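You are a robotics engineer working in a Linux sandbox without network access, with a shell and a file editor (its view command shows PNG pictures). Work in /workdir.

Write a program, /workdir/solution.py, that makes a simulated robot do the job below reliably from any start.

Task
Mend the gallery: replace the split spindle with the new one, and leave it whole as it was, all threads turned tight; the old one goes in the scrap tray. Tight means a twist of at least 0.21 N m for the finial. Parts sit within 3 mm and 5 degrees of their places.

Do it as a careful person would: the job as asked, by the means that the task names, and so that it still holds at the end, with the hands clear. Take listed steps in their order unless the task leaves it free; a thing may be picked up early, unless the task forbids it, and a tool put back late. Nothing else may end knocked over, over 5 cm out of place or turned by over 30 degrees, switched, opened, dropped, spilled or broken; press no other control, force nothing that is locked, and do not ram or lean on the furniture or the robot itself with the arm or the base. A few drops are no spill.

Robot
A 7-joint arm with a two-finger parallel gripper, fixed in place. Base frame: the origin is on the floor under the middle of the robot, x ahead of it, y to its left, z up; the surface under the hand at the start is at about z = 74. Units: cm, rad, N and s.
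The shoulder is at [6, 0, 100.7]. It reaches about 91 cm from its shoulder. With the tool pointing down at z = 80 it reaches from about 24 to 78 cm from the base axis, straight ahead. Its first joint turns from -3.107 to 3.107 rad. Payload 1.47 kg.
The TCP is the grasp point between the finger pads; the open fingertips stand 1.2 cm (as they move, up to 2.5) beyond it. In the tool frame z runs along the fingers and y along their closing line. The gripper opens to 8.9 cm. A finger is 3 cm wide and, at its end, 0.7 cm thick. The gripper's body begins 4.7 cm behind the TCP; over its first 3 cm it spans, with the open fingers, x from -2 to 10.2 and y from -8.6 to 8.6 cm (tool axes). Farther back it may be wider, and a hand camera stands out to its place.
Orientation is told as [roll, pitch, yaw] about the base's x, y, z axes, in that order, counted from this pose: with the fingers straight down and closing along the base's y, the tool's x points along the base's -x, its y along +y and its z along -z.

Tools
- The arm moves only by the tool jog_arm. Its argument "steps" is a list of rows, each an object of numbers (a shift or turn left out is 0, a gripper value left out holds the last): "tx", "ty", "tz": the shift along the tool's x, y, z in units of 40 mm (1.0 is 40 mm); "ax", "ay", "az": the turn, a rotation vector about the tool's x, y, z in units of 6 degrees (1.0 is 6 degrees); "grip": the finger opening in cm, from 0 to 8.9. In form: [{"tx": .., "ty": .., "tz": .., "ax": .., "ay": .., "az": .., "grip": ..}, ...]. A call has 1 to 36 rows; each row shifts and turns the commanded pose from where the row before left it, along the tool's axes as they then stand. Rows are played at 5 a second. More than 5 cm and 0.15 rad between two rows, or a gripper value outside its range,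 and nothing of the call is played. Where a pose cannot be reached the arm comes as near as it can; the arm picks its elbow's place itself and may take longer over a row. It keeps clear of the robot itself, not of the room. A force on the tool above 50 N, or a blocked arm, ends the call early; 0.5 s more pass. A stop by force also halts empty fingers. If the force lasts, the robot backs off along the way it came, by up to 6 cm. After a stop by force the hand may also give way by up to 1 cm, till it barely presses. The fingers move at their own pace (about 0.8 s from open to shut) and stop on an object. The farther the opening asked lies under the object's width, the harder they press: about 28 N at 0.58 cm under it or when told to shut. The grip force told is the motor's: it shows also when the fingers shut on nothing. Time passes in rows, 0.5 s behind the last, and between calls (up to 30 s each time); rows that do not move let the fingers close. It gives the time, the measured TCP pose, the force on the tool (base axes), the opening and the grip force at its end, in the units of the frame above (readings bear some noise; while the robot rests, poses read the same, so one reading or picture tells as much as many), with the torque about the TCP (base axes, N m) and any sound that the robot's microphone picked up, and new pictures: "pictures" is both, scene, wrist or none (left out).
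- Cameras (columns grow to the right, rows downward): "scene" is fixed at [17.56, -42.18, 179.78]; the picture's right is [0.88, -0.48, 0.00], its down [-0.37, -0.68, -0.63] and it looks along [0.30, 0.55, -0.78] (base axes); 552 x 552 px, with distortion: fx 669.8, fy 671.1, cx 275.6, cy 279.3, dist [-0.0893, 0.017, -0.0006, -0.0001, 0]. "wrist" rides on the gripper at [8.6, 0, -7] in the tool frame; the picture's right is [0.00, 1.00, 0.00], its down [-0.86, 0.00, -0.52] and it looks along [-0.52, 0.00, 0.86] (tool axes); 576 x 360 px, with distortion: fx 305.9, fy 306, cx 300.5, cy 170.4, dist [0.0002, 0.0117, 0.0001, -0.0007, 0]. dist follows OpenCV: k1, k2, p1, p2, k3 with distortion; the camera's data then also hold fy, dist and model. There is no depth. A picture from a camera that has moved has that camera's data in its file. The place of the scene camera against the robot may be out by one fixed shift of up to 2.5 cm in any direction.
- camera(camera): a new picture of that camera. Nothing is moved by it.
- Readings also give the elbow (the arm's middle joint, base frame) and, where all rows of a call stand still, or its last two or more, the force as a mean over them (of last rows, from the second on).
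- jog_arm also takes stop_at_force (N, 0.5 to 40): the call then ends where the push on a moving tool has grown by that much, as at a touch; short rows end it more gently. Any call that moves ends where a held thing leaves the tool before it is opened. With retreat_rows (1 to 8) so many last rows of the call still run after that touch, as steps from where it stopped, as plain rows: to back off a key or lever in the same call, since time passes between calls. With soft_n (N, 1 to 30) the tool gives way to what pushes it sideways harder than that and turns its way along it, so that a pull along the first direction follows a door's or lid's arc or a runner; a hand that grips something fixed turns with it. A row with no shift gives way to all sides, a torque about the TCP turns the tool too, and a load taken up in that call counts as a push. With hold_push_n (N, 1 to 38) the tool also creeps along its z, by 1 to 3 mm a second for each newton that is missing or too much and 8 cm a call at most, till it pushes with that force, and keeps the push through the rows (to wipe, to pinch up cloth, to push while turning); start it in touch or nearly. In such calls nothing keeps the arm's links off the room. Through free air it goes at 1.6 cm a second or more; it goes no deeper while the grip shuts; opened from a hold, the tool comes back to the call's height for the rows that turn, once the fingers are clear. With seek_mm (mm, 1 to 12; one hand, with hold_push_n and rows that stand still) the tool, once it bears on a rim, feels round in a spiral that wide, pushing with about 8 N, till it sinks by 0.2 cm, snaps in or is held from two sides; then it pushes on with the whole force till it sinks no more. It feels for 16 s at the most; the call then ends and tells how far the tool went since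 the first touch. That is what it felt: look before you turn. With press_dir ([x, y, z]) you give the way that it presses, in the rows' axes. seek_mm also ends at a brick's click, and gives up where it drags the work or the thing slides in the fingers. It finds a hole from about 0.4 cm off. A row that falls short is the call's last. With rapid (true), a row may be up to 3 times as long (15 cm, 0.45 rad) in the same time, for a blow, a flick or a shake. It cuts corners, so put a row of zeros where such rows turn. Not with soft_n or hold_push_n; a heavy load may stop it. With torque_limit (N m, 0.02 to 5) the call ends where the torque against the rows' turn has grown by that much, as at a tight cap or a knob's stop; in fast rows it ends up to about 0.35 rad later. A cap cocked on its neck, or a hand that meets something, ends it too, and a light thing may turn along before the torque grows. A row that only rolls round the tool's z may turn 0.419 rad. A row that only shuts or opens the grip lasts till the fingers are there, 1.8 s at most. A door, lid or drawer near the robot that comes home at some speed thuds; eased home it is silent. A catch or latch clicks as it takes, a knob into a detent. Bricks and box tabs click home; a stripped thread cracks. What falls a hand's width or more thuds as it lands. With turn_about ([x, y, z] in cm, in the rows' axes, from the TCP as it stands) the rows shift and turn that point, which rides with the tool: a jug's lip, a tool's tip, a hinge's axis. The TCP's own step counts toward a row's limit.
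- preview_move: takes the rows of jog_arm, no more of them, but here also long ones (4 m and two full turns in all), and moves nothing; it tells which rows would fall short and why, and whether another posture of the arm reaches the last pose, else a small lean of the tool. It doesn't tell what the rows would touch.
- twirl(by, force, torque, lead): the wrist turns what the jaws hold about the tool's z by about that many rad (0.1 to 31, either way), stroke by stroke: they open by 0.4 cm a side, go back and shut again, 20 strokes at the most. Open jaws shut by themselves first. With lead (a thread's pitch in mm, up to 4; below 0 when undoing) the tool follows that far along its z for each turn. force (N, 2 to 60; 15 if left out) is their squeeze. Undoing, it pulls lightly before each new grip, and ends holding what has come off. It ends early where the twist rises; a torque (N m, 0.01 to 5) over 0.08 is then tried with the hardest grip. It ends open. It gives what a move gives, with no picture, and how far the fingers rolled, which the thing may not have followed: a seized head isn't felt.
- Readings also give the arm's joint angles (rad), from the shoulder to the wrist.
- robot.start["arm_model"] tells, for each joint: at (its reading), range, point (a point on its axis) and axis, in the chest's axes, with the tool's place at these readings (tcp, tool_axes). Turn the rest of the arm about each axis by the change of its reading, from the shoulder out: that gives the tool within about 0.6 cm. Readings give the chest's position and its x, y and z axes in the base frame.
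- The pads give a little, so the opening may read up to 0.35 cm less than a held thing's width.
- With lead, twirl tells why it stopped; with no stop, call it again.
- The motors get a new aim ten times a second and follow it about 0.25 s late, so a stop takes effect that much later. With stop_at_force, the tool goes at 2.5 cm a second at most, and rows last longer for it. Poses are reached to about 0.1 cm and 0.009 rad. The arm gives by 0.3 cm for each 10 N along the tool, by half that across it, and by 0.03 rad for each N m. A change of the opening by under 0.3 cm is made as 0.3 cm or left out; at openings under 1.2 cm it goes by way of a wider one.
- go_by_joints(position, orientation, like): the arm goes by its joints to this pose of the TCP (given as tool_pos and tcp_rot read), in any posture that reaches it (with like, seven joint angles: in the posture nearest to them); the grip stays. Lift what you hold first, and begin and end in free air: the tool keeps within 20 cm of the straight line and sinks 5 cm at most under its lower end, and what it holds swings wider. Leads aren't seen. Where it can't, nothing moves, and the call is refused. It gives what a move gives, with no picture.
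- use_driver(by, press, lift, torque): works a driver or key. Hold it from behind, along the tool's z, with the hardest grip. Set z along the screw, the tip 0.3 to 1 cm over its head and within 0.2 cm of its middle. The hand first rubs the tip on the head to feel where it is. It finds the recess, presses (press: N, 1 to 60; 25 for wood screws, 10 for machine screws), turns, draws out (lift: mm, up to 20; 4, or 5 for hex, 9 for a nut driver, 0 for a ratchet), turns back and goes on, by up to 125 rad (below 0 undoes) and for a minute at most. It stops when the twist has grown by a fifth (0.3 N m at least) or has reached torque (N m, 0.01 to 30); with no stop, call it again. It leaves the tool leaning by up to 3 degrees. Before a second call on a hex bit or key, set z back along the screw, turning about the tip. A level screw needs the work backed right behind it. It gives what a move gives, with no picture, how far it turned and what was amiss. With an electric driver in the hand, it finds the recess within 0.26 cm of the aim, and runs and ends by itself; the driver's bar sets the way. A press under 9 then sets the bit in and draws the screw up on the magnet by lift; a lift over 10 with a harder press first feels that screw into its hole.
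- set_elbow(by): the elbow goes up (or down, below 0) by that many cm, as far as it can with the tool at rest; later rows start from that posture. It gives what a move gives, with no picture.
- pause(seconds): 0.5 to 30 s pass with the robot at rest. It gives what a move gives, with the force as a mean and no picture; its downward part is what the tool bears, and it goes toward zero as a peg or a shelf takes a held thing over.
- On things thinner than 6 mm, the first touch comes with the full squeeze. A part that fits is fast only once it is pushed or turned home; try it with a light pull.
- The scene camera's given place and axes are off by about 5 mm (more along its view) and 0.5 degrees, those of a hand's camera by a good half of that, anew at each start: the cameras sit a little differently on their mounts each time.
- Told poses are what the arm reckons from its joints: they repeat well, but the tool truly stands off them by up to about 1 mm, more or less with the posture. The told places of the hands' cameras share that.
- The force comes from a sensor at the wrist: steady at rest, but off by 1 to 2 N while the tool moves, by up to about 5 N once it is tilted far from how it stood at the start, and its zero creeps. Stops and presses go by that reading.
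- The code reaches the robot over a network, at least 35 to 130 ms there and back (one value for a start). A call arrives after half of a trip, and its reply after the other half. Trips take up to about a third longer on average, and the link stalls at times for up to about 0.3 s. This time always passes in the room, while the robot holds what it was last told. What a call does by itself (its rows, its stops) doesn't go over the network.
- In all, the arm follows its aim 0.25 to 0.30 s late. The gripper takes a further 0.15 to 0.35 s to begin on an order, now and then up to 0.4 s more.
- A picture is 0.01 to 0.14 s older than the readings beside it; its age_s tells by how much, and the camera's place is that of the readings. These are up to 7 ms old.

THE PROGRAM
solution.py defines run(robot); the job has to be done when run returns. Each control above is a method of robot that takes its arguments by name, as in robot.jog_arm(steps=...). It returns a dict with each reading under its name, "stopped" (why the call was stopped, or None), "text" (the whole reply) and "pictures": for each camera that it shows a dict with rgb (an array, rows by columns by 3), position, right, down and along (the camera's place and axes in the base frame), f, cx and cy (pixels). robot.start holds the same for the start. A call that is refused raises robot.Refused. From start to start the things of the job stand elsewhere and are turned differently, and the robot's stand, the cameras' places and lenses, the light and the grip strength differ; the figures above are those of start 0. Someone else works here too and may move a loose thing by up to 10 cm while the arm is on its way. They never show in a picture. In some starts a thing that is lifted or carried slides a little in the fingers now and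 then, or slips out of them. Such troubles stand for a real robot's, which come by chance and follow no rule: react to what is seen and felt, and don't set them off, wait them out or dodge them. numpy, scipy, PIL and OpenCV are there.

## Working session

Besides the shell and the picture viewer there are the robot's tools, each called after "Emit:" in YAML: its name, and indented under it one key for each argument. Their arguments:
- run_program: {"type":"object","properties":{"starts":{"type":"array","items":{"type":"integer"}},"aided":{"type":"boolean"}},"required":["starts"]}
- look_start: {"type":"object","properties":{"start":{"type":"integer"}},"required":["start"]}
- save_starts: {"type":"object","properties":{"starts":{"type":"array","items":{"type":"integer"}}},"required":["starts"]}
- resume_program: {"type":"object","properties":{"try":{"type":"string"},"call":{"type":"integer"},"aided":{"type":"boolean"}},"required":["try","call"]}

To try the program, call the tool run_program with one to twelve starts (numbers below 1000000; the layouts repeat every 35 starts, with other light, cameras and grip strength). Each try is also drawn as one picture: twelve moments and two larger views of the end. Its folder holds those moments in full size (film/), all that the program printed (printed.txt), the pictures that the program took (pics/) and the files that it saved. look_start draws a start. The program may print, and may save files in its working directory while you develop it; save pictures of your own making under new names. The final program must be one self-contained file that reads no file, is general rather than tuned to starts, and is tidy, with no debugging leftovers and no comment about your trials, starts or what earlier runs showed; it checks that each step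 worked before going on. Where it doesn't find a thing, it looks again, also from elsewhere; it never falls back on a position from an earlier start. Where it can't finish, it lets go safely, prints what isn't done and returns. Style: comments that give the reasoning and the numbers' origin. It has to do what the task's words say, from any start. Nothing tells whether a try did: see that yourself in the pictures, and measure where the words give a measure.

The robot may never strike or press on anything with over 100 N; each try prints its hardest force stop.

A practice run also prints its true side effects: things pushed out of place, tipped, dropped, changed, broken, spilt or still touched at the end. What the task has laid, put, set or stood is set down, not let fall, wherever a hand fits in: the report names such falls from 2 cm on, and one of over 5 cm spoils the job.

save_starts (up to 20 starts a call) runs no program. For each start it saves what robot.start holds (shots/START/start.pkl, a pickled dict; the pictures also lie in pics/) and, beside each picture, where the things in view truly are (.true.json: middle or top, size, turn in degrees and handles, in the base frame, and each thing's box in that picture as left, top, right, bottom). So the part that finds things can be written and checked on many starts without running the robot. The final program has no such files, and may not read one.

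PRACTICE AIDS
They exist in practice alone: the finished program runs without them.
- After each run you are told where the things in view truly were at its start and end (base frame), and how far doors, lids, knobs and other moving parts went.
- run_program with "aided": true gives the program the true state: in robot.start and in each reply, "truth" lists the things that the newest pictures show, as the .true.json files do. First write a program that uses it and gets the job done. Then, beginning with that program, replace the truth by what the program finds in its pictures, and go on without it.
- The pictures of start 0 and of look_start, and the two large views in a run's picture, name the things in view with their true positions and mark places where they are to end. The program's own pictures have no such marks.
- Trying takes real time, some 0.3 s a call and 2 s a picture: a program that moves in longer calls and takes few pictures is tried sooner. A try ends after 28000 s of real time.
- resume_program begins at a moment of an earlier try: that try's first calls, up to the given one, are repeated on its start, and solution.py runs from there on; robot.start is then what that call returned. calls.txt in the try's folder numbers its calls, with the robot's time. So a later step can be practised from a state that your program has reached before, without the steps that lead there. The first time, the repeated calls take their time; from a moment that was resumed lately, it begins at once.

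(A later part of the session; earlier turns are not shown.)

```bash
cd /workdir/dev; cat build.sh; wc -l src/*.py debug.py; cat src/a_geom.py
```

```text
#!/bin/bash
# build.sh [debug]: joins the parts into /workdir/solution.py
cd /workdir/dev
cat src/*.py > /workdir/solution.py
for f in "$@"; do cat $f.py >> /workdir/solution.py; done
python3 -c "import ast;ast.parse(open('/workdir/solution.py').read())" && wc -l /workdir/solution.py
  152 src/a_geom.py
  190 src/b_vision.py
  163 src/c_arm.py
   85 src/d_bench.py
  213 src/e_hand.py
  322 src/f_job.py
   91 debug.py
 1216 total
"""Mend the gallery: swap its split spindle for the new one and put it together again.

Two finials screw on studs and hold down a capping and a top rail; the rail holds five spindles in
the base. So the order is: finials off, capping off, rail off, old spindle into the tray, new one in,
and back again. Things are found by fitting their outlines to the wrist camera's pictures, every loose
thing is looked at again just before it is taken, and each step is checked by touch and by sight.

Units are cm, rad, N and N m. Heights within a thing count from its foot.
"""
import itertools

import cv2
import numpy as np
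from scipy.spatial.transform import Rotation

UP = np.array([0.0, 0.0, 1.0])
rad = np.radians


class Stuck(Exception):
    """The job cannot go on."""


class Mishap(Exception):
    """A step went wrong in a way that looking again and trying again can mend."""


# ---------------------------------------------------------------- geometry

class Pose:
    """A place p and axes R; pose @ x carries another pose, or points, out of this frame."""

    def __init__(self, p=(0, 0, 0), R=np.eye(3)):
        self.p, self.R = np.array(p, float), R

    def __matmul__(self, other):
        if isinstance(other, Pose):
            return Pose(self @ other.p, self.R @ other.R)
        return np.asarray(other, float) @ self.R.T + self.p

    def __add__(self, shift):
        return Pose(self.p + shift, self.R)

    def inv(self):
        return Pose(-self.R.T @ self.p, self.R.T)

    @property
    def yaw(self):
        return bearing(self.R[:, 0])


def turn(vector):
    return Rotation.from_rotvec(vector).as_matrix()


def turn_of(R):
    return Rotation.from_matrix(R).as_rotvec()


def heading(angle):
    return np.array([np.cos(angle), np.sin(angle), 0.0])


def bearing(vector):
    return np.arctan2(vector[1], vector[0])


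def wrap(angle):
    return (angle + np.pi) % (2 * np.pi) - np.pi


def distance(a, b):
    return np.linalg.norm(np.subtract(a, b))


def box(length, width, low, high, x=0.0, y=0.0):
    """A box as convex pieces. Long ones are cut up, since an end may lie behind the camera."""
    cuts = np.linspace(x - length / 2, x + length / 2, 2 + int(length // 12))
    return [np.array(list(itertools.product(ends, (y - width / 2, y + width / 2), (low, high))))
            for ends in zip(cuts, cuts[1:])]


def turned(*rings, x=0.0):
    """One convex piece of lathe work, from its (height, radius) rings."""
    angles = np.linspace(0, 2 * np.pi, 24, endpoint=False)
    return [np.array([(x + r * np.cos(a), r * np.sin(a), z) for z, r in rings for a in angles])]


# ---------------------------------------------------------------- the parts
# Sizes were measured in the wrist camera's pictures. The gallery's frame lies on the table under
# its middle, with x along it and y pointing away from the robot.

STUD_X, STUD_TOP = 15.0, 11.0
SOCKET_XS = (-10.0, -5.0, 0.0, 5.0, 10.0)
SPINDLE_SEAT, RAIL_SEAT, CAPPING_SEAT, FINIAL_SEAT = 0.6, 7.4, 8.6, 9.8
SPARE_SEAT = 0.8                 # of the new spindle in its block
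PLANK = 1.2                      # thickness of rail and capping
BALL = 2.5                       # height of the finial's widest part
COLLAR = 6.7                     # height of the spindle's upper collar, where it is gripped
PITCH, THREAD_TURNS = 0.1, 6.0   # M6; turns from the thread's start to the seat

BASE = box(35.6, 7.2, 0, 2.2) + [
    piece for side in (-1, 1) for piece in
    box(4.6, 4.4, 0, 3.1, side * 18.25)                        # clamp
    + box(2.4, 2.4, 2.2, RAIL_SEAT, side * STUD_X)             # post
    + turned((RAIL_SEAT, 0.3), (STUD_TOP, 0.3), x=side * STUD_X)]
RAIL = box(33.6, 3.0, 0, PLANK)
CAPPING = box(34.8, 4.0, 0, PLANK)
FINIAL = (turned((0, 1.2), (0.7, 1.2)) + turned((0.7, 0.8), (1.2, 0.8))
          + turned((1.1, 0.8), (1.7, 1.33), (2.5, 1.39), (3.1, 1.21), (3.6, 0.87), (3.9, 0.3)))
SPINDLE = (turned((0, 0.3), (0.15, 0.4), (1.6, 0.4)) + turned((1.6, 0.78), (2.3, 0.78))
           + turned((2.3, 0.6), (3.1, 0.82), (3.5, 0.88), (4.1, 0.82), (5.6, 0.55))
           + turned((5.6, 0.62), (6.1, 0.78), (6.8, 0.78)) + turned((6.8, 0.42), (7.3, 0.42), (7.8, 0.22)))
BLOCK = box(6.0, 6.0, 0, 2.4)
TRAY_FLOOR = 0.4
TRAY = box(10.6, 14.6, 0, TRAY_FLOOR) + [
    piece for side in (-1, 1) for piece in
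    box(0.3, 14.2, 0, 3.5, x=side * 5.3) + box(10.2, 0.3, 0, 3.5, y=side * 7.3)]

# Colours, as bounds (least red, least blue, most blue) on log(R/G) and log(B/G) less the table's
# own values, which takes out the light and the camera's cast. Measured: dark wood (0.57, -0.07),
# oak (0.48, -0.25), tray (0.41, -0.88), the weathered spindle (0.25, 0.15).
WOOD = (0.32, -0.55, 0.15)
DARK_WOOD = (0.42, -0.16, 0.12)
YELLOW = (0.25, -9.0, -0.5)
GREY = (0.15, 0.04, 0.35)


class Thing:
    """A rigid part: its shape and colour, the ways it can rest, and where it was last seen."""

    def __init__(self, name, pieces, colour=WOOD, width=None, rests=()):
        self.name, self.pieces, self.colour, self.width, self.rests = name, pieces, colour, width, rests
        self.pose = None

    @property
    def upright(self):
        return self.pose.R[2, 2] > np.cos(rad(20))


class Rest:
    """A way to rest on the table: a patch (length, width, height) of the thing's colour as seen from
    above, the thing's pose under that patch's middle, and the turn after which it looks the same."""

    def __init__(self, patch, period, pose=Pose()):
        self.patch, self.period, self.pose = patch, period, pose


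def lying(length, width, foot_radius, slope):
    """The rest of a turned part on its side, its axis rising by slope from the foot."""
    pose = Pose((-length / 2, 0, foot_radius), turn([0, np.pi / 2 - slope, 0]))
    return Rest((length, width, foot_radius), 2 * np.pi, pose)
```

```bash
cd /workdir/dev; cat src/b_vision.py src/c_arm.py
```

```text
# ---------------------------------------------------------------- sight

class View:
    """One picture, undistorted and sorted by colour. mount is the camera's shift and turn against
    its told pose; the wrist camera's views share one, which the gallery's fit fills in."""

    def __init__(self, picture, mount):
        self.K = np.array([[picture["f"], 0, picture["cx"]],
                           [0, picture.get("fy", picture["f"]), picture["cy"]], [0, 0, 1.0]])
        rgb = cv2.undistort(np.asarray(picture["rgb"], np.float32), self.K,
                            np.array(picture.get("dist", [0] * 5), float))
        axes = np.column_stack([picture["right"], picture["down"], picture["along"]])
        self.told, self.mount = Pose(picture["position"], turn(turn_of(axes))), mount
        logs = np.log(cv2.GaussianBlur(rgb, (0, 0), 0.8) + 4)
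        red, blue, light = logs[..., 0] - logs[..., 1], logs[..., 2] - logs[..., 1], logs[..., 1]
        green = (red < -0.08) & (blue < -0.03) & (light > 3.6)
        table = [np.median(x[green]) for x in (red, blue, light)] if green.any() else (-0.2, -0.23, 4.7)
        self.red, self.blue, self.light = red - table[0], blue - table[1], light - table[2]
        self.table = (self.red < 0.12) & (abs(self.blue) < 0.2) & (self.light > -1.4)
        # Zero on the table, lit or shaded, and linear in the pixels: its slope marks an edge fairly.
        self.excess = rgb[..., 0] - np.exp(table[0]) * rgb[..., 1]

    @property
    def camera(self):
        return self.told @ Pose(self.mount[:3], turn(self.mount[3:]))

    def project(self, points):
        """Pixels of points in the base frame, and the points in the camera's frame."""
        seen = self.camera.inv() @ points
        return (seen @ self.K.T)[..., :2] / np.maximum(seen[..., 2:], 1e-3), seen

    def mask(self, colour):
        # The fingers are as grey as the split spindle, but much darker.
        floor = -0.9 if colour == GREY else -9
        return (self.red > colour[0]) & (self.blue > colour[1]) & (self.blue < colour[2]) & (self.light > floor)

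    def at(self, image, points):
        """The image's values where these points (rows by columns by 3) show; 0 outside it."""
        return sample(image, self.project(points)[0])

    def hulls(self, pieces, pose):
        """For each piece in front of the camera, its outline's corners: points, pixels and depths."""
        for piece in pieces:
            points = pose @ piece
            pixels, seen = self.project(points)
            if seen[:, 2].min() > 1:
                corners = cv2.convexHull(pixels.astype(np.float32), returnPoints=False)[:, 0]
                yield points[corners], pixels[corners], seen[corners, 2]

    def cover(self, things, grow=0):
        """The pixels that these things fill."""
        image = np.zeros(self.red.shape, np.uint8)
        for thing in things:
            for _, pixels, _ in self.hulls(thing.pieces, thing.pose):
                fill(image, pixels)
        return cv2.dilate(image, np.ones((2 * grow + 1,) * 2, np.uint8)) > 0

    def outline(self, pieces, pose):
        """Points every 3 pixels along a shape's outline, with their outward directions in the picture."""
        image = np.zeros(self.red.shape, np.uint8)
        found, normals = [np.zeros((0, 3))], [np.zeros((0, 2))]
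        for points, pixels, depth in self.hulls(pieces, pose):
            fill(image, pixels)
            sides = np.roll(pixels, -1, 0) - pixels
            lengths = np.linalg.norm(sides, axis=1) + 1e-9
            run = np.r_[0, np.cumsum(lengths)]
            stations = np.arange(1.5, run[-1], 3.0)
            a = np.searchsorted(run, stations) - 1
            b = (a + 1) % len(points)
            share = (stations - run[a]) / lengths[a]
            share = share / depth[b] / ((1 - share) / depth[a] + share / depth[b])   # undo the perspective
            found.append(points[a] + share[:, None] * (points[b] - points[a]))
            normals.append(sides[a, ::-1] * [1, -1] / lengths[a, None])
        points, normals = np.vstack(found), np.vstack(normals)
        pixels = self.project(points)[0]
        keep = np.all((pixels > 8) & (pixels < np.array(image.shape[::-1]) - 9), axis=1)
        points, normals, pixels = points[keep], normals[keep], pixels[keep]
        keep = across(image, pixels, normals, [1.8, 3.5]).max(1) < 0.3   # not inside another piece
        return points[keep], normals[keep]

    def edges(self, pixels, normals, reach, colour):
        """How far out along each normal the colour gives way to the table, and whether it does."""
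        steps = np.arange(-reach - 3, reach + 3.1, 0.5)
        inside, outside, excess = (across(image, pixels, normals, steps)
                                   for image in (self.mask(colour), self.table, self.excess))
        middles = steps[6:-6]
        strength = np.maximum(excess[:, 4:-8] - excess[:, 8:-4], 0) * np.exp(-0.5 * (middles / reach) ** 2)
        strength *= (inside[:, 1:-11] > 0.5) & (outside[:, 11:-1] > 0.5)
        best = strength.argmax(1)
        window = np.take_along_axis(excess, best[:, None] + np.arange(1, 12), 1)
        slope = np.maximum(window[:, :-2] - window[:, 2:], 0) ** 2 + 1e-9
        return middles[best] + slope @ np.arange(-2, 2.1, 0.5) / slope.sum(1), strength.max(1) > 0

    def agreement(self, pieces, pose, colour, others=()):
        """The share of a shape's outline that the picture bears out, among the part that it can
        judge; None where that is too little, as when the shape is hidden or out of view."""
        points, normals = self.outline(pieces, pose)
        pixels = self.project(points)[0]
        offset, found = self.edges(pixels, normals, 3, colour)
        good = found & (abs(offset) < 1.3)
        empty = across(self.table, pixels, normals, [-2.5])[:, 0] > 0.5
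        spilt = across(self.mask(colour) & ~self.cover(others, 3), pixels, normals, [3])[:, 0] > 0.5
        judged = good | empty | spilt | found
        return good.sum() / judged.sum() if judged.sum() > max(12, 0.3 * len(points)) else None


def fill(image, corners):
    cv2.fillConvexPoly(image, np.round(corners * 8).astype(np.int32), 1, shift=3)


def sample(image, pixels):
    if not pixels.size:
        return np.zeros(pixels.shape[:2])
    pixels = np.clip(pixels, -9, 9999).astype(np.float32)
    return cv2.remap(image.astype(np.float32), pixels[..., 0], pixels[..., 1], cv2.INTER_LINEAR)


def across(image, pixels, normals, steps):
    return sample(image, pixels[:, None] + normals[:, None] * np.array(steps, float)[:, None])


# Freedoms of a fit: rows of (shift, turn) in the base frame, each as long as it is likely to be off.
ON_TABLE = np.diag([1, 1, 0, 0, 0, 0.2])[[0, 1, 5]]
ANY_HEIGHT = np.diag([1, 1, 1, 0, 0, 0.2])[[0, 1, 2, 5]]
MOUNT_DOUBT = np.array([0.3] * 3 + [rad(0.3)] * 3)   # as the robot's description gives it


def fit(sights, pose, freedoms, colour, reach=0.8, calibrate=False):
    """Move a pose till the outline lies on the edges in all (view, pieces) pairs: Gauss-Newton with
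    a search band that narrows from reach (cm). With calibrate, the views' mount is fitted too."""
    mount = sights[0][0].mount
    n = len(freedoms)
    gone = np.zeros(n)
    for band in reach * np.array([1, 1, 0.6, 0.4, 0.2, 0, 0]):
        # An edge point counts as good to 2 pixels only, as its neighbours err along with it.
        lhs, rhs = 4 * np.eye(n + 6), -4 * np.r_[gone, mount / MOUNT_DOUBT * calibrate]
        for view, pieces in sights:
            points, normals = view.outline(pieces, pose)
            if not len(points):
                continue
            pixels, seen = view.project(points)
            width = int(np.clip(band * view.K[0, 0] / np.median(seen[:, 2]), 3, 30))
            offset, found = view.edges(pixels, normals, width, colour)
            pull = np.column_stack([normals * np.diag(view.K)[:2],
                                    -np.sum(normals * (pixels - view.K[:2, 2]), 1)]) / seen[:, 2:]
            outer = pull @ view.camera.R.T
            slopes = np.hstack([np.hstack([outer, np.cross(points - pose.p, outer)]) @ freedoms.T,
                                -np.hstack([pull, np.cross(seen, pull)]) * MOUNT_DOUBT * calibrate])
            weight = found / (1 + (4 * offset / width) ** 2)
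            lhs += slopes.T @ (slopes * weight[:, None])
            rhs += slopes.T @ (offset * weight)
        step = np.linalg.solve(lhs, rhs)
        gone += step[:n]
        twist = step[:n] @ freedoms
        pose = Pose(pose.p + twist[:3], turn(twist[3:]) @ pose.R)
        mount += step[n:] * MOUNT_DOUBT
    return pose


def likely_places(view, colour, rest, centre, radius, others=(), count=3):
    """The poses within radius of centre (on the table) where the picture best shows the rest's patch
    in this colour with bare table round it, as (score, pose); 2 is a perfect score."""
    length, width, height = rest.patch
    cell = 0.5 if length > 5 and width > 2.5 else 0.25
    line = np.arange(-radius, radius, cell)
    grid = np.dstack([*np.meshgrid(line, line), np.full((len(line),) * 2, height)]) + centre
    image = view.at((view.mask(colour).astype(float) - view.table) * ~view.cover(others, 2), grid)
    half = int((np.hypot(length, width) / 2 + 2) / cell)
    x, y = np.mgrid[-half:half + 1, -half:half + 1][::-1] * cell
    yaws = np.arange(0, rest.period, min(1.2 / length, 0.2))
    scores = []
    for yaw in yaws:
        out = np.maximum(abs(x * np.cos(yaw) + y * np.sin(yaw)) - length / 2,
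                         abs(y * np.cos(yaw) - x * np.sin(yaw)) - width / 2)
        patch, ring = out < 0, (out > 0.5) & (out < 1.7)
        scores.append(cv2.filter2D(image, -1, patch / patch.sum() - ring / ring.sum(),
                                   borderType=cv2.BORDER_CONSTANT))
    best, which = np.max(scores, 0), np.argmax(scores, 0)
    places = []
    for _ in range(count):
        cell_at = np.unravel_index(best.argmax(), best.shape)
        if best[cell_at] < 0.6:
            break
        flips = (0, np.pi) if rest.period > np.pi else (0,)   # a patch does not tell head from foot
        places += [(best[cell_at], Pose(grid[cell_at] - height * UP, turn(UP * (yaws[which[cell_at]] + flip)))
                    @ rest.pose) for flip in flips]
        best[np.linalg.norm(grid - grid[cell_at], axis=2) < max(width, length / 2)] = 0
    return places


# ---------------------------------------------------------------- the arm
# The fingers always close along a level line, so a pose of the hand is a place, an azimuth (where
# its camera side faces) and a lean (of the fingers from straight down toward that azimuth).

FINGERS_DOWN = np.diag([-1.0, 1.0, -1.0])   # the tool's axes at roll = pitch = yaw = 0
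CAMERA, CAMERA_ALONG = np.array([8.6, 0, -7.0]), np.array([-0.52, 0, 0.854])   # in the tool's frame
LOOK_DOWN = rad(31)   # the lean at which the camera looks straight down
OPEN = 8.9


def hand_axes(azimuth, lean):
    z = heading(azimuth) * np.sin(lean) - UP * np.cos(lean)
    x = heading(azimuth) * np.cos(lean) + UP * np.sin(lean)
    return np.column_stack([x, np.cross(z, x), z])


def hand_at(point, azimuth, lean=0.0, beyond=0.0):
    """The pose that has this point so far beyond the TCP."""
    R = hand_axes(azimuth, lean)
    return Pose(point - beyond * R[:, 2], R)


def hand_angles(pose):
    return bearing(pose.R[:, 1]) + np.pi / 2, np.arctan2(pose.R[2, 0], -pose.R[2, 2])


def hand_points(gap):
    """Points that fill the hand with its fingers this far open, in the tool's frame."""
    half = gap / 2
    blocks = [((-2.6, 2.6), (-half - 4.2, half + 4.2), (-7.7, -4.7)),   # body and finger links
              ((-3.8, 3.8), (-3.8, 3.8), (-16, -7.7)),                  # wrist
              ((-6.3, -3.8), (-3, 3), (-13.5, -8)),                     # box at its back
              ((3, 11), (-2.5, 2.5), (-10.5, -6.3))]                    # camera
    for thick, span in ((0.8, (0.3, 2.45)), (1.3, (-2, 0.3)), (2.2, (-4.7, -2.8))):   # fingers, from the tip
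        blocks += [((-1.5, 1.5), (side * half, side * (half + thick)), span) for side in (-1, 1)]
    return np.array([point for block in blocks for point in itertools.product(
        *[np.linspace(a, b, 2 + int(abs(b - a) / 1.5)) for a, b in block])])


class Arm:
    """Moves the hand. Rows count from the pose last commanded, so that pose is kept in aim."""

    LEAST_STRETCH, MOST_STRETCH = 20.0, 63.6   # shoulder to wrist; the links give 64.9 at most

    def __init__(self, robot):
        self.robot, self.reading = robot, robot.start
        self.shoulder = np.add(robot.start["chest position"],
                               np.array(robot.start["arm_model"]["point"][1]) @ robot.start["chest axes"])
        self.aim = self.pose
        self.opening = self.gap

    @property
    def pose(self):
        return Pose(self.reading["tool_pos"],
                    Rotation.from_euler("xyz", self.reading["tcp_rot"]).as_matrix() @ FINGERS_DOWN)

    @property
    def gap(self):
        return self.reading["finger_gap"]

    def outward(self, point):
        return bearing(point - self.shoulder)

    def twist(self, pose):
        """How far the last joint stands from its middle; it ends at 3.05 rad either way."""
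        return wrap(hand_angles(pose)[0] - self.outward(pose.p))

    def stretch(self, pose):
        # By the arm's model the wrist lies 24.67 behind the TCP and 7.6 off the tool's axis.
        back = pose.p - 24.67 * pose.R[:, 2] - self.shoulder
        along = back @ pose.R[:, 2]
        return np.hypot(along, distance(back, along * pose.R[:, 2]) - 7.6)

    def reaches(self, pose):
        most_twist = 2.62 if abs(hand_angles(pose)[1]) < rad(8) else 1.9
        return self.LEAST_STRETCH < self.stretch(pose) <= self.MOST_STRETCH and abs(self.twist(pose)) < most_twist

    def drawn_in(self, pose):
        """The pose, brought as far toward the shoulder as the arm's length asks."""
        for _ in range(60):
            if self.stretch(pose) <= self.MOST_STRETCH:
                break
            pose = pose + -0.3 * heading(self.outward(pose.p))
        return pose

    def line(self, start, end, step):
        """Poses along a straight line, turning the way that keeps the last joint off its ends."""
        (azimuth, lean), end_lean = hand_angles(start), hand_angles(end)[1]
        swing = self.twist(end) - self.twist(start) + wrap(self.outward(end.p) - self.outward(start.p))
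        count = max(1, distance(start.p, end.p) / step, np.hypot(swing, end_lean - lean) / 0.13)
        return [hand_at(start.p + s * (end.p - start.p), azimuth + s * swing, lean + s * (end_lean - lean))
                for s in np.linspace(0, 1, int(np.ceil(count)) + 1)[1:]]

    def follow(self, poses, grip=None, **options):
        """Play one row for each pose; False if the call was stopped on the way."""
        for first in range(0, len(poses), 36):
            rows, path = [], [self.aim]
            for pose in poses[first:first + 36]:
                # The robot rounds each row; rounding it here lets the next row make up for that.
                change = path[-1].inv() @ pose
                shift, spin = np.round(change.p, 2), np.round(turn_of(change.R), 4)
                rows.append(dict(zip(("tx", "ty", "tz", "ax", "ay", "az"),
                                     np.r_[shift / 4, spin / rad(6)].tolist())))
                path.append(path[-1] @ Pose(shift, turn(spin)))
            if grip is not None:
                rows[0]["grip"] = self.opening = float(grip)
            self.reading = self.robot.jog_arm(steps=rows, pictures="none", **options)
            self.aim = path[-1]
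            if self.reading["stopped"]:
                self.aim = self.nearest(path)
                return False
            if self.miss(self.aim) > 1.0:   # a row fell short
                self.aim = self.pose
                return False
        return True

    def miss(self, pose):
        """How far the hand is from this pose, a turn counting as at a lever of 15 cm."""
        off = self.pose.inv() @ pose
        return np.linalg.norm(off.p) + 15 * np.linalg.norm(turn_of(off.R))

    def nearest(self, path):
        """After a stop the command lies on the path, as far along it as the hand got."""
        k = int(np.argmin([self.miss(pose) for pose in path]))
        close = path[max(k - 1, 0):k + 2]
        return min((a @ Pose(s * (a.inv() @ b).p, turn(s * turn_of(a.R.T @ b.R)))
                    for a, b in zip(close, close[1:]) for s in np.linspace(0, 1, 41)), key=self.miss)

    def move(self, goal, step=3.0, **options):
        return self.follow(self.line(self.aim, goal, step), **options)

    def grip(self, opening):
        self.follow([self.aim], grip=opening)

    def rest(self):
        """Stand still for a moment; gives the mean force and moment."""
        self.follow([self.aim] * 3)
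        return np.array(self.reading["ft_force"]), np.array(self.reading["moment"])

    def settle(self, goal):
        """In free air, go to the goal and take out what the hand stands off it (up to 0.1 cm)."""
        self.move(goal)
        for _ in range(2):
            self.rest()
            if self.miss(goal) < 0.07:
                break
            self.aim = self.pose
            self.follow([goal])

    def unwind(self):
        """Turn the hand on the spot to face outward, elbow up and the last joint in its middle."""
        pose = hand_at(self.pose.p, self.outward(self.pose.p))
        try:
            self.reading = self.robot.go_by_joints(
                position=pose.p.tolist(),
                orientation=Rotation.from_matrix(pose.R @ FINGERS_DOWN).as_euler("xyz").tolist(),
                like=[float(self.outward(pose.p)), 0.3, 0, 1.6, 0, 1.2, 0])
            self.aim = pose
        except self.robot.Refused:
            self.aim = self.pose
            self.move(pose)
```

```bash
cd /workdir/dev; cat src/d_bench.py src/e_hand.py
```

```text
# ---------------------------------------------------------------- what stands on the table

class Bench:
    """The things of the job, and maps (1 cm cells, in the gallery's frame) of bare table and of the
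    instruction card that stands behind the gallery."""

    HALF = 65

    def __init__(self):
        self.base = Thing("base", BASE)
        self.spindles = [Thing("spindle", SPINDLE) for _ in SOCKET_XS]
        self.rail = Thing("top rail", RAIL, WOOD, 3.0, [Rest((33.6, 3.0, PLANK), np.pi)])
        self.capping = Thing("capping", CAPPING, WOOD, 4.0, [Rest((34.8, 4.0, PLANK), np.pi)])
        self.finials = [Thing("finial", FINIAL, WOOD, 2.73,
                              [Rest((2.5, 2.5, 2.0), 0.1), lying(3.9, 2.5, 1.17, rad(6))]) for _ in range(2)]
        self.spare = Thing("new spindle", SPINDLE, WOOD, 1.6, [lying(7.8, 1.4, 0.9, 0)])
        self.block = Thing("spindle block", BLOCK, WOOD, rests=[Rest((6.0, 6.0, 2.4), np.pi / 2)])
        self.tray = Thing("scrap tray", TRAY, YELLOW, rests=[Rest((11.0, 15.0, 3.0), np.pi)])
        self.things = [self.base, *self.spindles, self.rail, self.capping, *self.finials,
                       self.spare, self.block, self.tray]
        self.seats = {thing: Pose(place) for thing, place in [
            (self.base, (0, 0, 0)), (self.rail, (0, 0, RAIL_SEAT)), (self.capping, (0, 0, CAPPING_SEAT)),
            *zip(self.finials, [(STUD_X, 0, FINIAL_SEAT), (-STUD_X, 0, FINIAL_SEAT)]),
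            *zip(self.spindles, [(x, 0, SPINDLE_SEAT) for x in SOCKET_XS])]}
        self.fitted = set(self.seats)   # the things that sit in their seats
        self.spare_in_block = True
        self.gallery = None
        line = np.arange(-self.HALF, self.HALF + 1.0)
        self.cells = np.dstack([*np.meshgrid(line, line), np.zeros((len(line),) * 2)])
        self.bare = np.zeros(self.cells.shape[:2], bool)
        self.white = self.bare.copy()
        self.to_card = np.full(self.bare.shape, 99.0)

    def known(self, *but):
        return [thing for thing in self.things if thing.pose is not None and thing not in but]

    def seat(self, thing):
        return self.gallery @ self.seats[thing]

    def assembly(self):
        """The gallery's pieces as it now stands, in its own frame."""
        return [self.seats[thing] @ piece for thing in self.things if thing in self.fitted for piece in thing.pieces]

    def set_gallery(self, pose):
        self.gallery = pose
        for thing in self.fitted:
            thing.pose = self.seat(thing)

    def chart(self, view):
        """Add what this view shows to the maps."""
        cells = self.gallery @ self.cells
        self.bare |= view.at(view.table, cells) > 0.9
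        white = (view.light > 0.25) & (abs(view.red - 0.22) < 0.12) & (abs(view.blue - 0.15) < 0.17)
        self.white |= (view.at(white, cells) > 0.9) & (self.cells[..., 1] > 5)
        card = cv2.morphologyEx((self.white & ~self.bare).astype(np.uint8), cv2.MORPH_OPEN, np.ones((2, 2)))
        card = cv2.morphologyEx(card, cv2.MORPH_CLOSE, np.ones((9, 9)))   # over its drawings
        self.to_card = np.minimum(cv2.distanceTransform(1 - card, cv2.DIST_L2, 5), 99) \
            - cv2.distanceTransform(card, cv2.DIST_L2, 5)

    def room(self, points, *but):
        """The least distance from these points (base frame) to the card and to all things but those named."""
        local = self.gallery.inv() @ points
        # The card is a tent 26.5 high whose face falls back by 0.36 for each cm of height.
        column, row = np.clip(np.round(local[:, :2]).astype(int) + self.HALF, 0, 2 * self.HALF).T
        least = np.maximum(self.to_card[row, column] + 0.33 * local[:, 2], local[:, 2] - 27).min()
        low = points[local[:, 2] < 18]   # nothing else stands higher than the finials
        for thing in self.known(*but):
            inside = thing.pose.inv() @ low
            for piece in thing.pieces:
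                beyond = np.maximum(np.maximum(piece.min(0) - inside, inside - piece.max(0)), 0)
                least = min(least, np.linalg.norm(beyond, axis=1).min(initial=99))
        return least

    def free_places(self, thing, margin, booked):
        """Cells where the thing can lie along the gallery with this margin (x, y) of bare table round it,
        clear of all other things and of the booked (thing, pose) pairs."""
        taken = (~self.bare).astype(np.uint8)
        for other, pose in [(other, other.pose) for other in self.known(thing)] + booked:
            for piece in other.pieces:
                corners = (self.gallery.inv() @ (pose @ piece))[:, :2] + self.HALF
                fill(taken, cv2.convexHull(corners.astype(np.float32))[:, 0])
        half = np.round(np.vstack(thing.pieces).max(0)[:2] + margin).astype(int)
        return self.cells[cv2.dilate(taken, np.ones(2 * half[::-1] + 1, np.uint8)) == 0]


# ---------------------------------------------------------------- looking, moving and holding

HOVER = 5.5   # over a grasp; the fingertips then clear the tallest part by more than 1 cm


class Worker:
    """The arm at the bench: it finds things, moves clear of them, takes them and sets them down."""

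    def __init__(self, robot):
        self.robot, self.arm, self.bench = robot, Arm(robot), Bench()
        self.mount = np.zeros(6)
        self.held = None   # the thing in the fingers
        self.hold = None   # its pose in the tool's frame

    # -- moving

    def room(self, poses, gap, *but):
        """The least distance that the hand and its load keep from other things in these poses."""
        if self.bench.gallery is None:
            return 99
        points = hand_points(gap)
        if min((pose @ points)[:, 2].min() for pose in poses) < self.bench.gallery.p[2] + 0.1:
            return -1
        if self.held and self.held not in but:
            load = [np.linspace(piece, piece[::-1], 7).reshape(-1, 3) if len(piece) == 8 else piece[::4]
                    for piece in self.held.pieces]
            points = np.vstack([points, self.hold @ np.vstack(load)])
        return self.bench.room(np.vstack([pose @ points for pose in poses]), self.held, *but)

    def fits(self, poses, gap, *but, margin=0.3):
        return all(map(self.arm.reaches, poses)) and self.room(poses, gap, *but) > margin

    def over(self, pose, height=HOVER):
        return self.arm.drawn_in(pose + height * UP)

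    def go(self, goal, gap=None):
        """Go up, across and down to the goal, no higher than it takes to pass everything by 1.5 cm."""
        arm = self.arm
        for _ in range(2):
            start = arm.aim = arm.aim if arm.miss(arm.aim) < 0.3 else arm.pose
            width = max(arm.gap, gap or 0)
            wanted = min(1.5, self.room([start], width) - 0.1, self.room([goal], width) - 0.1)
            for height in max(start.p[2], goal.p[2]) + np.arange(0, 24, 2.0):
                corners = [start, self.over(start, height - start.p[2]), self.over(goal, height - goal.p[2]), goal]
                path = [goal] if distance(start.p, goal.p) < 0.01 else []
                path = [arm.drawn_in(pose) for a, b in zip(corners, corners[1:])
                        if distance(a.p, b.p) + distance(a.R, b.R) > 0.01
                        for pose in arm.line(a, b, 2.5 if self.held else 4.0) + [b]] or path
                if self.room(path or [goal], width) >= wanted:
                    break
            arrived = arm.follow(path or [goal], grip=gap)
            self.check_grip()
            if arrived:
                return
            if arm.reading["stopped"]:
                arm.move(self.over(arm.aim, 4))
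                raise Mishap("the hand met something on its way")
            arm.move(self.over(arm.aim, max(0, 100 - arm.aim.p[2])))
            arm.unwind()
        raise Mishap("the arm could not reach a pose")

    def sink(self, goal, force, past=0.5):
        """Go straight down at 1 cm/s till a touch; gives the height over the goal at which it ended."""
        self.arm.move(goal + -past * UP, step=0.2, stop_at_force=force)
        self.check_grip()
        return self.arm.pose.p[2] - goal.p[2]

    def lift(self, height):
        """Draw the held thing straight up out of its seat, giving way if it binds."""
        goal = self.arm.aim + height * UP
        for force in (8, 14, 20):
            free = self.arm.move(goal, step=0.45, stop_at_force=force)
            self.check_grip()
            if free:
                return
        raise Mishap(f"the {self.held.name} does not come free")

    # -- looking

    def picture(self):
        self.arm.rest()
        view = View(self.robot.camera(camera="wrist")["pictures"]["wrist"], self.mount)
        if self.bench.gallery is not None:
            self.bench.chart(view)
        return view

    def look_at(self, point, span, azimuth=None, lean=LOOK_DOWN):
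        """A picture of the point from about that far off, from the nearest pose that the arm can take."""
        azimuth = self.arm.outward(point) if azimuth is None else azimuth
        changes = itertools.product((0, 0.35, -0.35, 0.7, -0.7, 1.2, -1.2),
                                    (0, 0.15, -0.15, 0.3, -0.3, 0.45, -0.54, 0.6), (1, 1.25, 0.85))
        for swing, tip, scale in sorted(changes, key=lambda c: abs(c[0]) + 1.5 * abs(c[1]) + abs(c[2] - 1)):
            R = hand_axes(azimuth + swing, lean + tip)
            pose = Pose(point - R @ (CAMERA + span * scale * CAMERA_ALONG), R)
            if self.fits([pose], OPEN, margin=2):
                self.go(pose, None if self.held else OPEN)
                break
        return self.picture()

    def spot(self, view, thing, centre=None, radius=22):
        """Look for a loose thing in this view, where it last was or else round centre; True if it is there."""
        others = self.bench.known(thing, *([self.bench.spare] if thing is self.bench.block else []))
        centre = np.r_[(thing.pose.p if centre is None else centre)[:2], self.bench.gallery.p[2]]

        def tried(guess):
            pose = fit([(view, thing.pieces)], guess, ON_TABLE, thing.colour)
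            return view.agreement(thing.pieces, pose, thing.colour, others) or 0, pose

        found = [tried(thing.pose)] if thing.pose is not None else []
        if not found or found[0][0] < 0.85:
            patch = DARK_WOOD if thing in (self.bench.capping, *self.bench.finials) else thing.colour
            found += [tried(guess) for rest in thing.rests
                      for _, guess in likely_places(view, patch, rest, centre, radius, others)]
        score, pose = max(found, key=lambda pair: pair[0], default=(0, None))
        if score < 0.7:
            return False
        thing.pose = pose
        if thing is self.bench.block and self.bench.spare_in_block:
            self.bench.spare.pose = pose + SPARE_SEAT * UP
        return True

    def look_down_on(self, thing):
        size = np.ptp(np.vstack(thing.pieces), axis=0)
        middle = thing.pose @ np.vstack(thing.pieces).mean(0)
        if size[0] < 30:
            return self.look_at(middle, 19 + size[1] * 0.8)
        broadside = thing.pose.yaw + np.pi / 2   # a plank fits the picture only across it
        if abs(wrap(broadside - self.arm.outward(middle))) > np.pi / 2:
            broadside += np.pi
        return self.look_at(middle, 26, broadside)

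    def find(self, thing):
        """Find a loose thing and measure it from close above; failing that, search the whole bench."""
        gallery = self.bench.gallery
        sweep = [gallery @ (x, y, 0) for y in (-12, 6) for x in (0, -26, 26)] \
            + [gallery @ (x, -8, 0) for x in (-45, 48)]
        if thing.pose is not None:
            sweep = [thing.pose.p] + sorted(sweep, key=lambda point: distance(point, thing.pose.p))
        for point in [None] * (thing.pose is not None) + sweep:
            if point is None or self.spot(self.look_at(point, 38), thing, point, 40):
                for _ in range(3):
                    before = thing.pose.p
                    if not self.spot(self.look_down_on(thing), thing):
                        break
                    if distance(before, thing.pose.p) < 2:
                        return
        raise Mishap(f"the {thing.name} is not to be seen on the table")

    # -- holding

    def take(self, thing, grasps, mark=None):
        """Grip the thing by the first of grasps() that fits. A loose thing is found first, by the
        outline of mark (itself, or what it stands in), and seen again from right over it."""
        arm, gap, loose = self.arm, thing.width + 1.8, thing not in self.bench.fitted
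        mark = mark or thing
        for _ in range(4):
            if loose:
                self.find(mark)
            grasp = next((pose for pose in grasps() if self.fits([pose], gap, thing)
                          and self.fits([self.over(pose)], gap, thing) and arm.reaches(pose + 2.2 * UP)), None)
            if grasp is None:
                raise Mishap(f"the hand cannot get at the {thing.name}")
            self.go(self.over(grasp), gap)
            if not loose:
                break
            before = thing.pose
            if self.spot(self.picture(), mark, radius=12) and distance(before.p, thing.pose.p) < 0.3:
                if mark in (self.bench.rail, self.bench.capping):
                    thing.pose = before   # from here a plank shows only in part
                grasp = thing.pose @ before.inv() @ grasp
                break
        else:
            raise Mishap(f"the {thing.name} does not stay where it was seen")
        arm.settle(self.over(grasp, 3))
        if not arm.move(grasp, step=0.5, stop_at_force=5) and distance(arm.pose.p, grasp.p) > 0.3:
            arm.move(self.over(grasp))
            raise Mishap(f"the fingers met something over the {thing.name}")
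        arm.rest()
        hold = grasp.inv() @ thing.pose + (arm.pose.inv() @ grasp).p * [1, 0, 1]   # the pads centre it along y
        arm.grip(0)
        if abs(arm.gap - thing.width) > 0.35:
            arm.grip(gap)
            arm.move(self.over(grasp))
            raise Mishap(f"the fingers did not close on the {thing.name}")
        self.held, self.hold = thing, hold

    def check_grip(self):
        """Raise a Mishap if the held thing has left the fingers."""
        thing = self.held
        if thing and self.arm.opening == 0 and self.arm.gap < 0.55 * thing.width:
            below = self.arm.pose.p * [1, 1, 0] + self.bench.gallery.p * UP
            thing.pose, self.held = Pose(below, turn(UP * self.bench.gallery.yaw)), None
            self.bench.fitted.discard(thing)
            raise Mishap(f"the {thing.name} slipped out of the fingers")

    def held_lean(self):
        """The lean of the hand at which the held thing is upright."""
        axis = self.hold.R[:, 2]
        return np.arctan2(axis[0], -axis[2])

    def hand_for(self, point, azimuth):
        """The hand's pose that has the held thing upright with its foot at this point."""
        R = hand_axes(azimuth, self.held_lean())
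        return Pose(point - R @ self.hold.p, R)

    def let_go(self, pose):
        """Open and rise, leaving the held thing at this pose."""
        thing, self.held = self.held, None
        thing.pose = pose
        self.arm.grip(thing.width + 1.6)
        self.arm.move(self.over(self.arm.aim), step=2.0)
```

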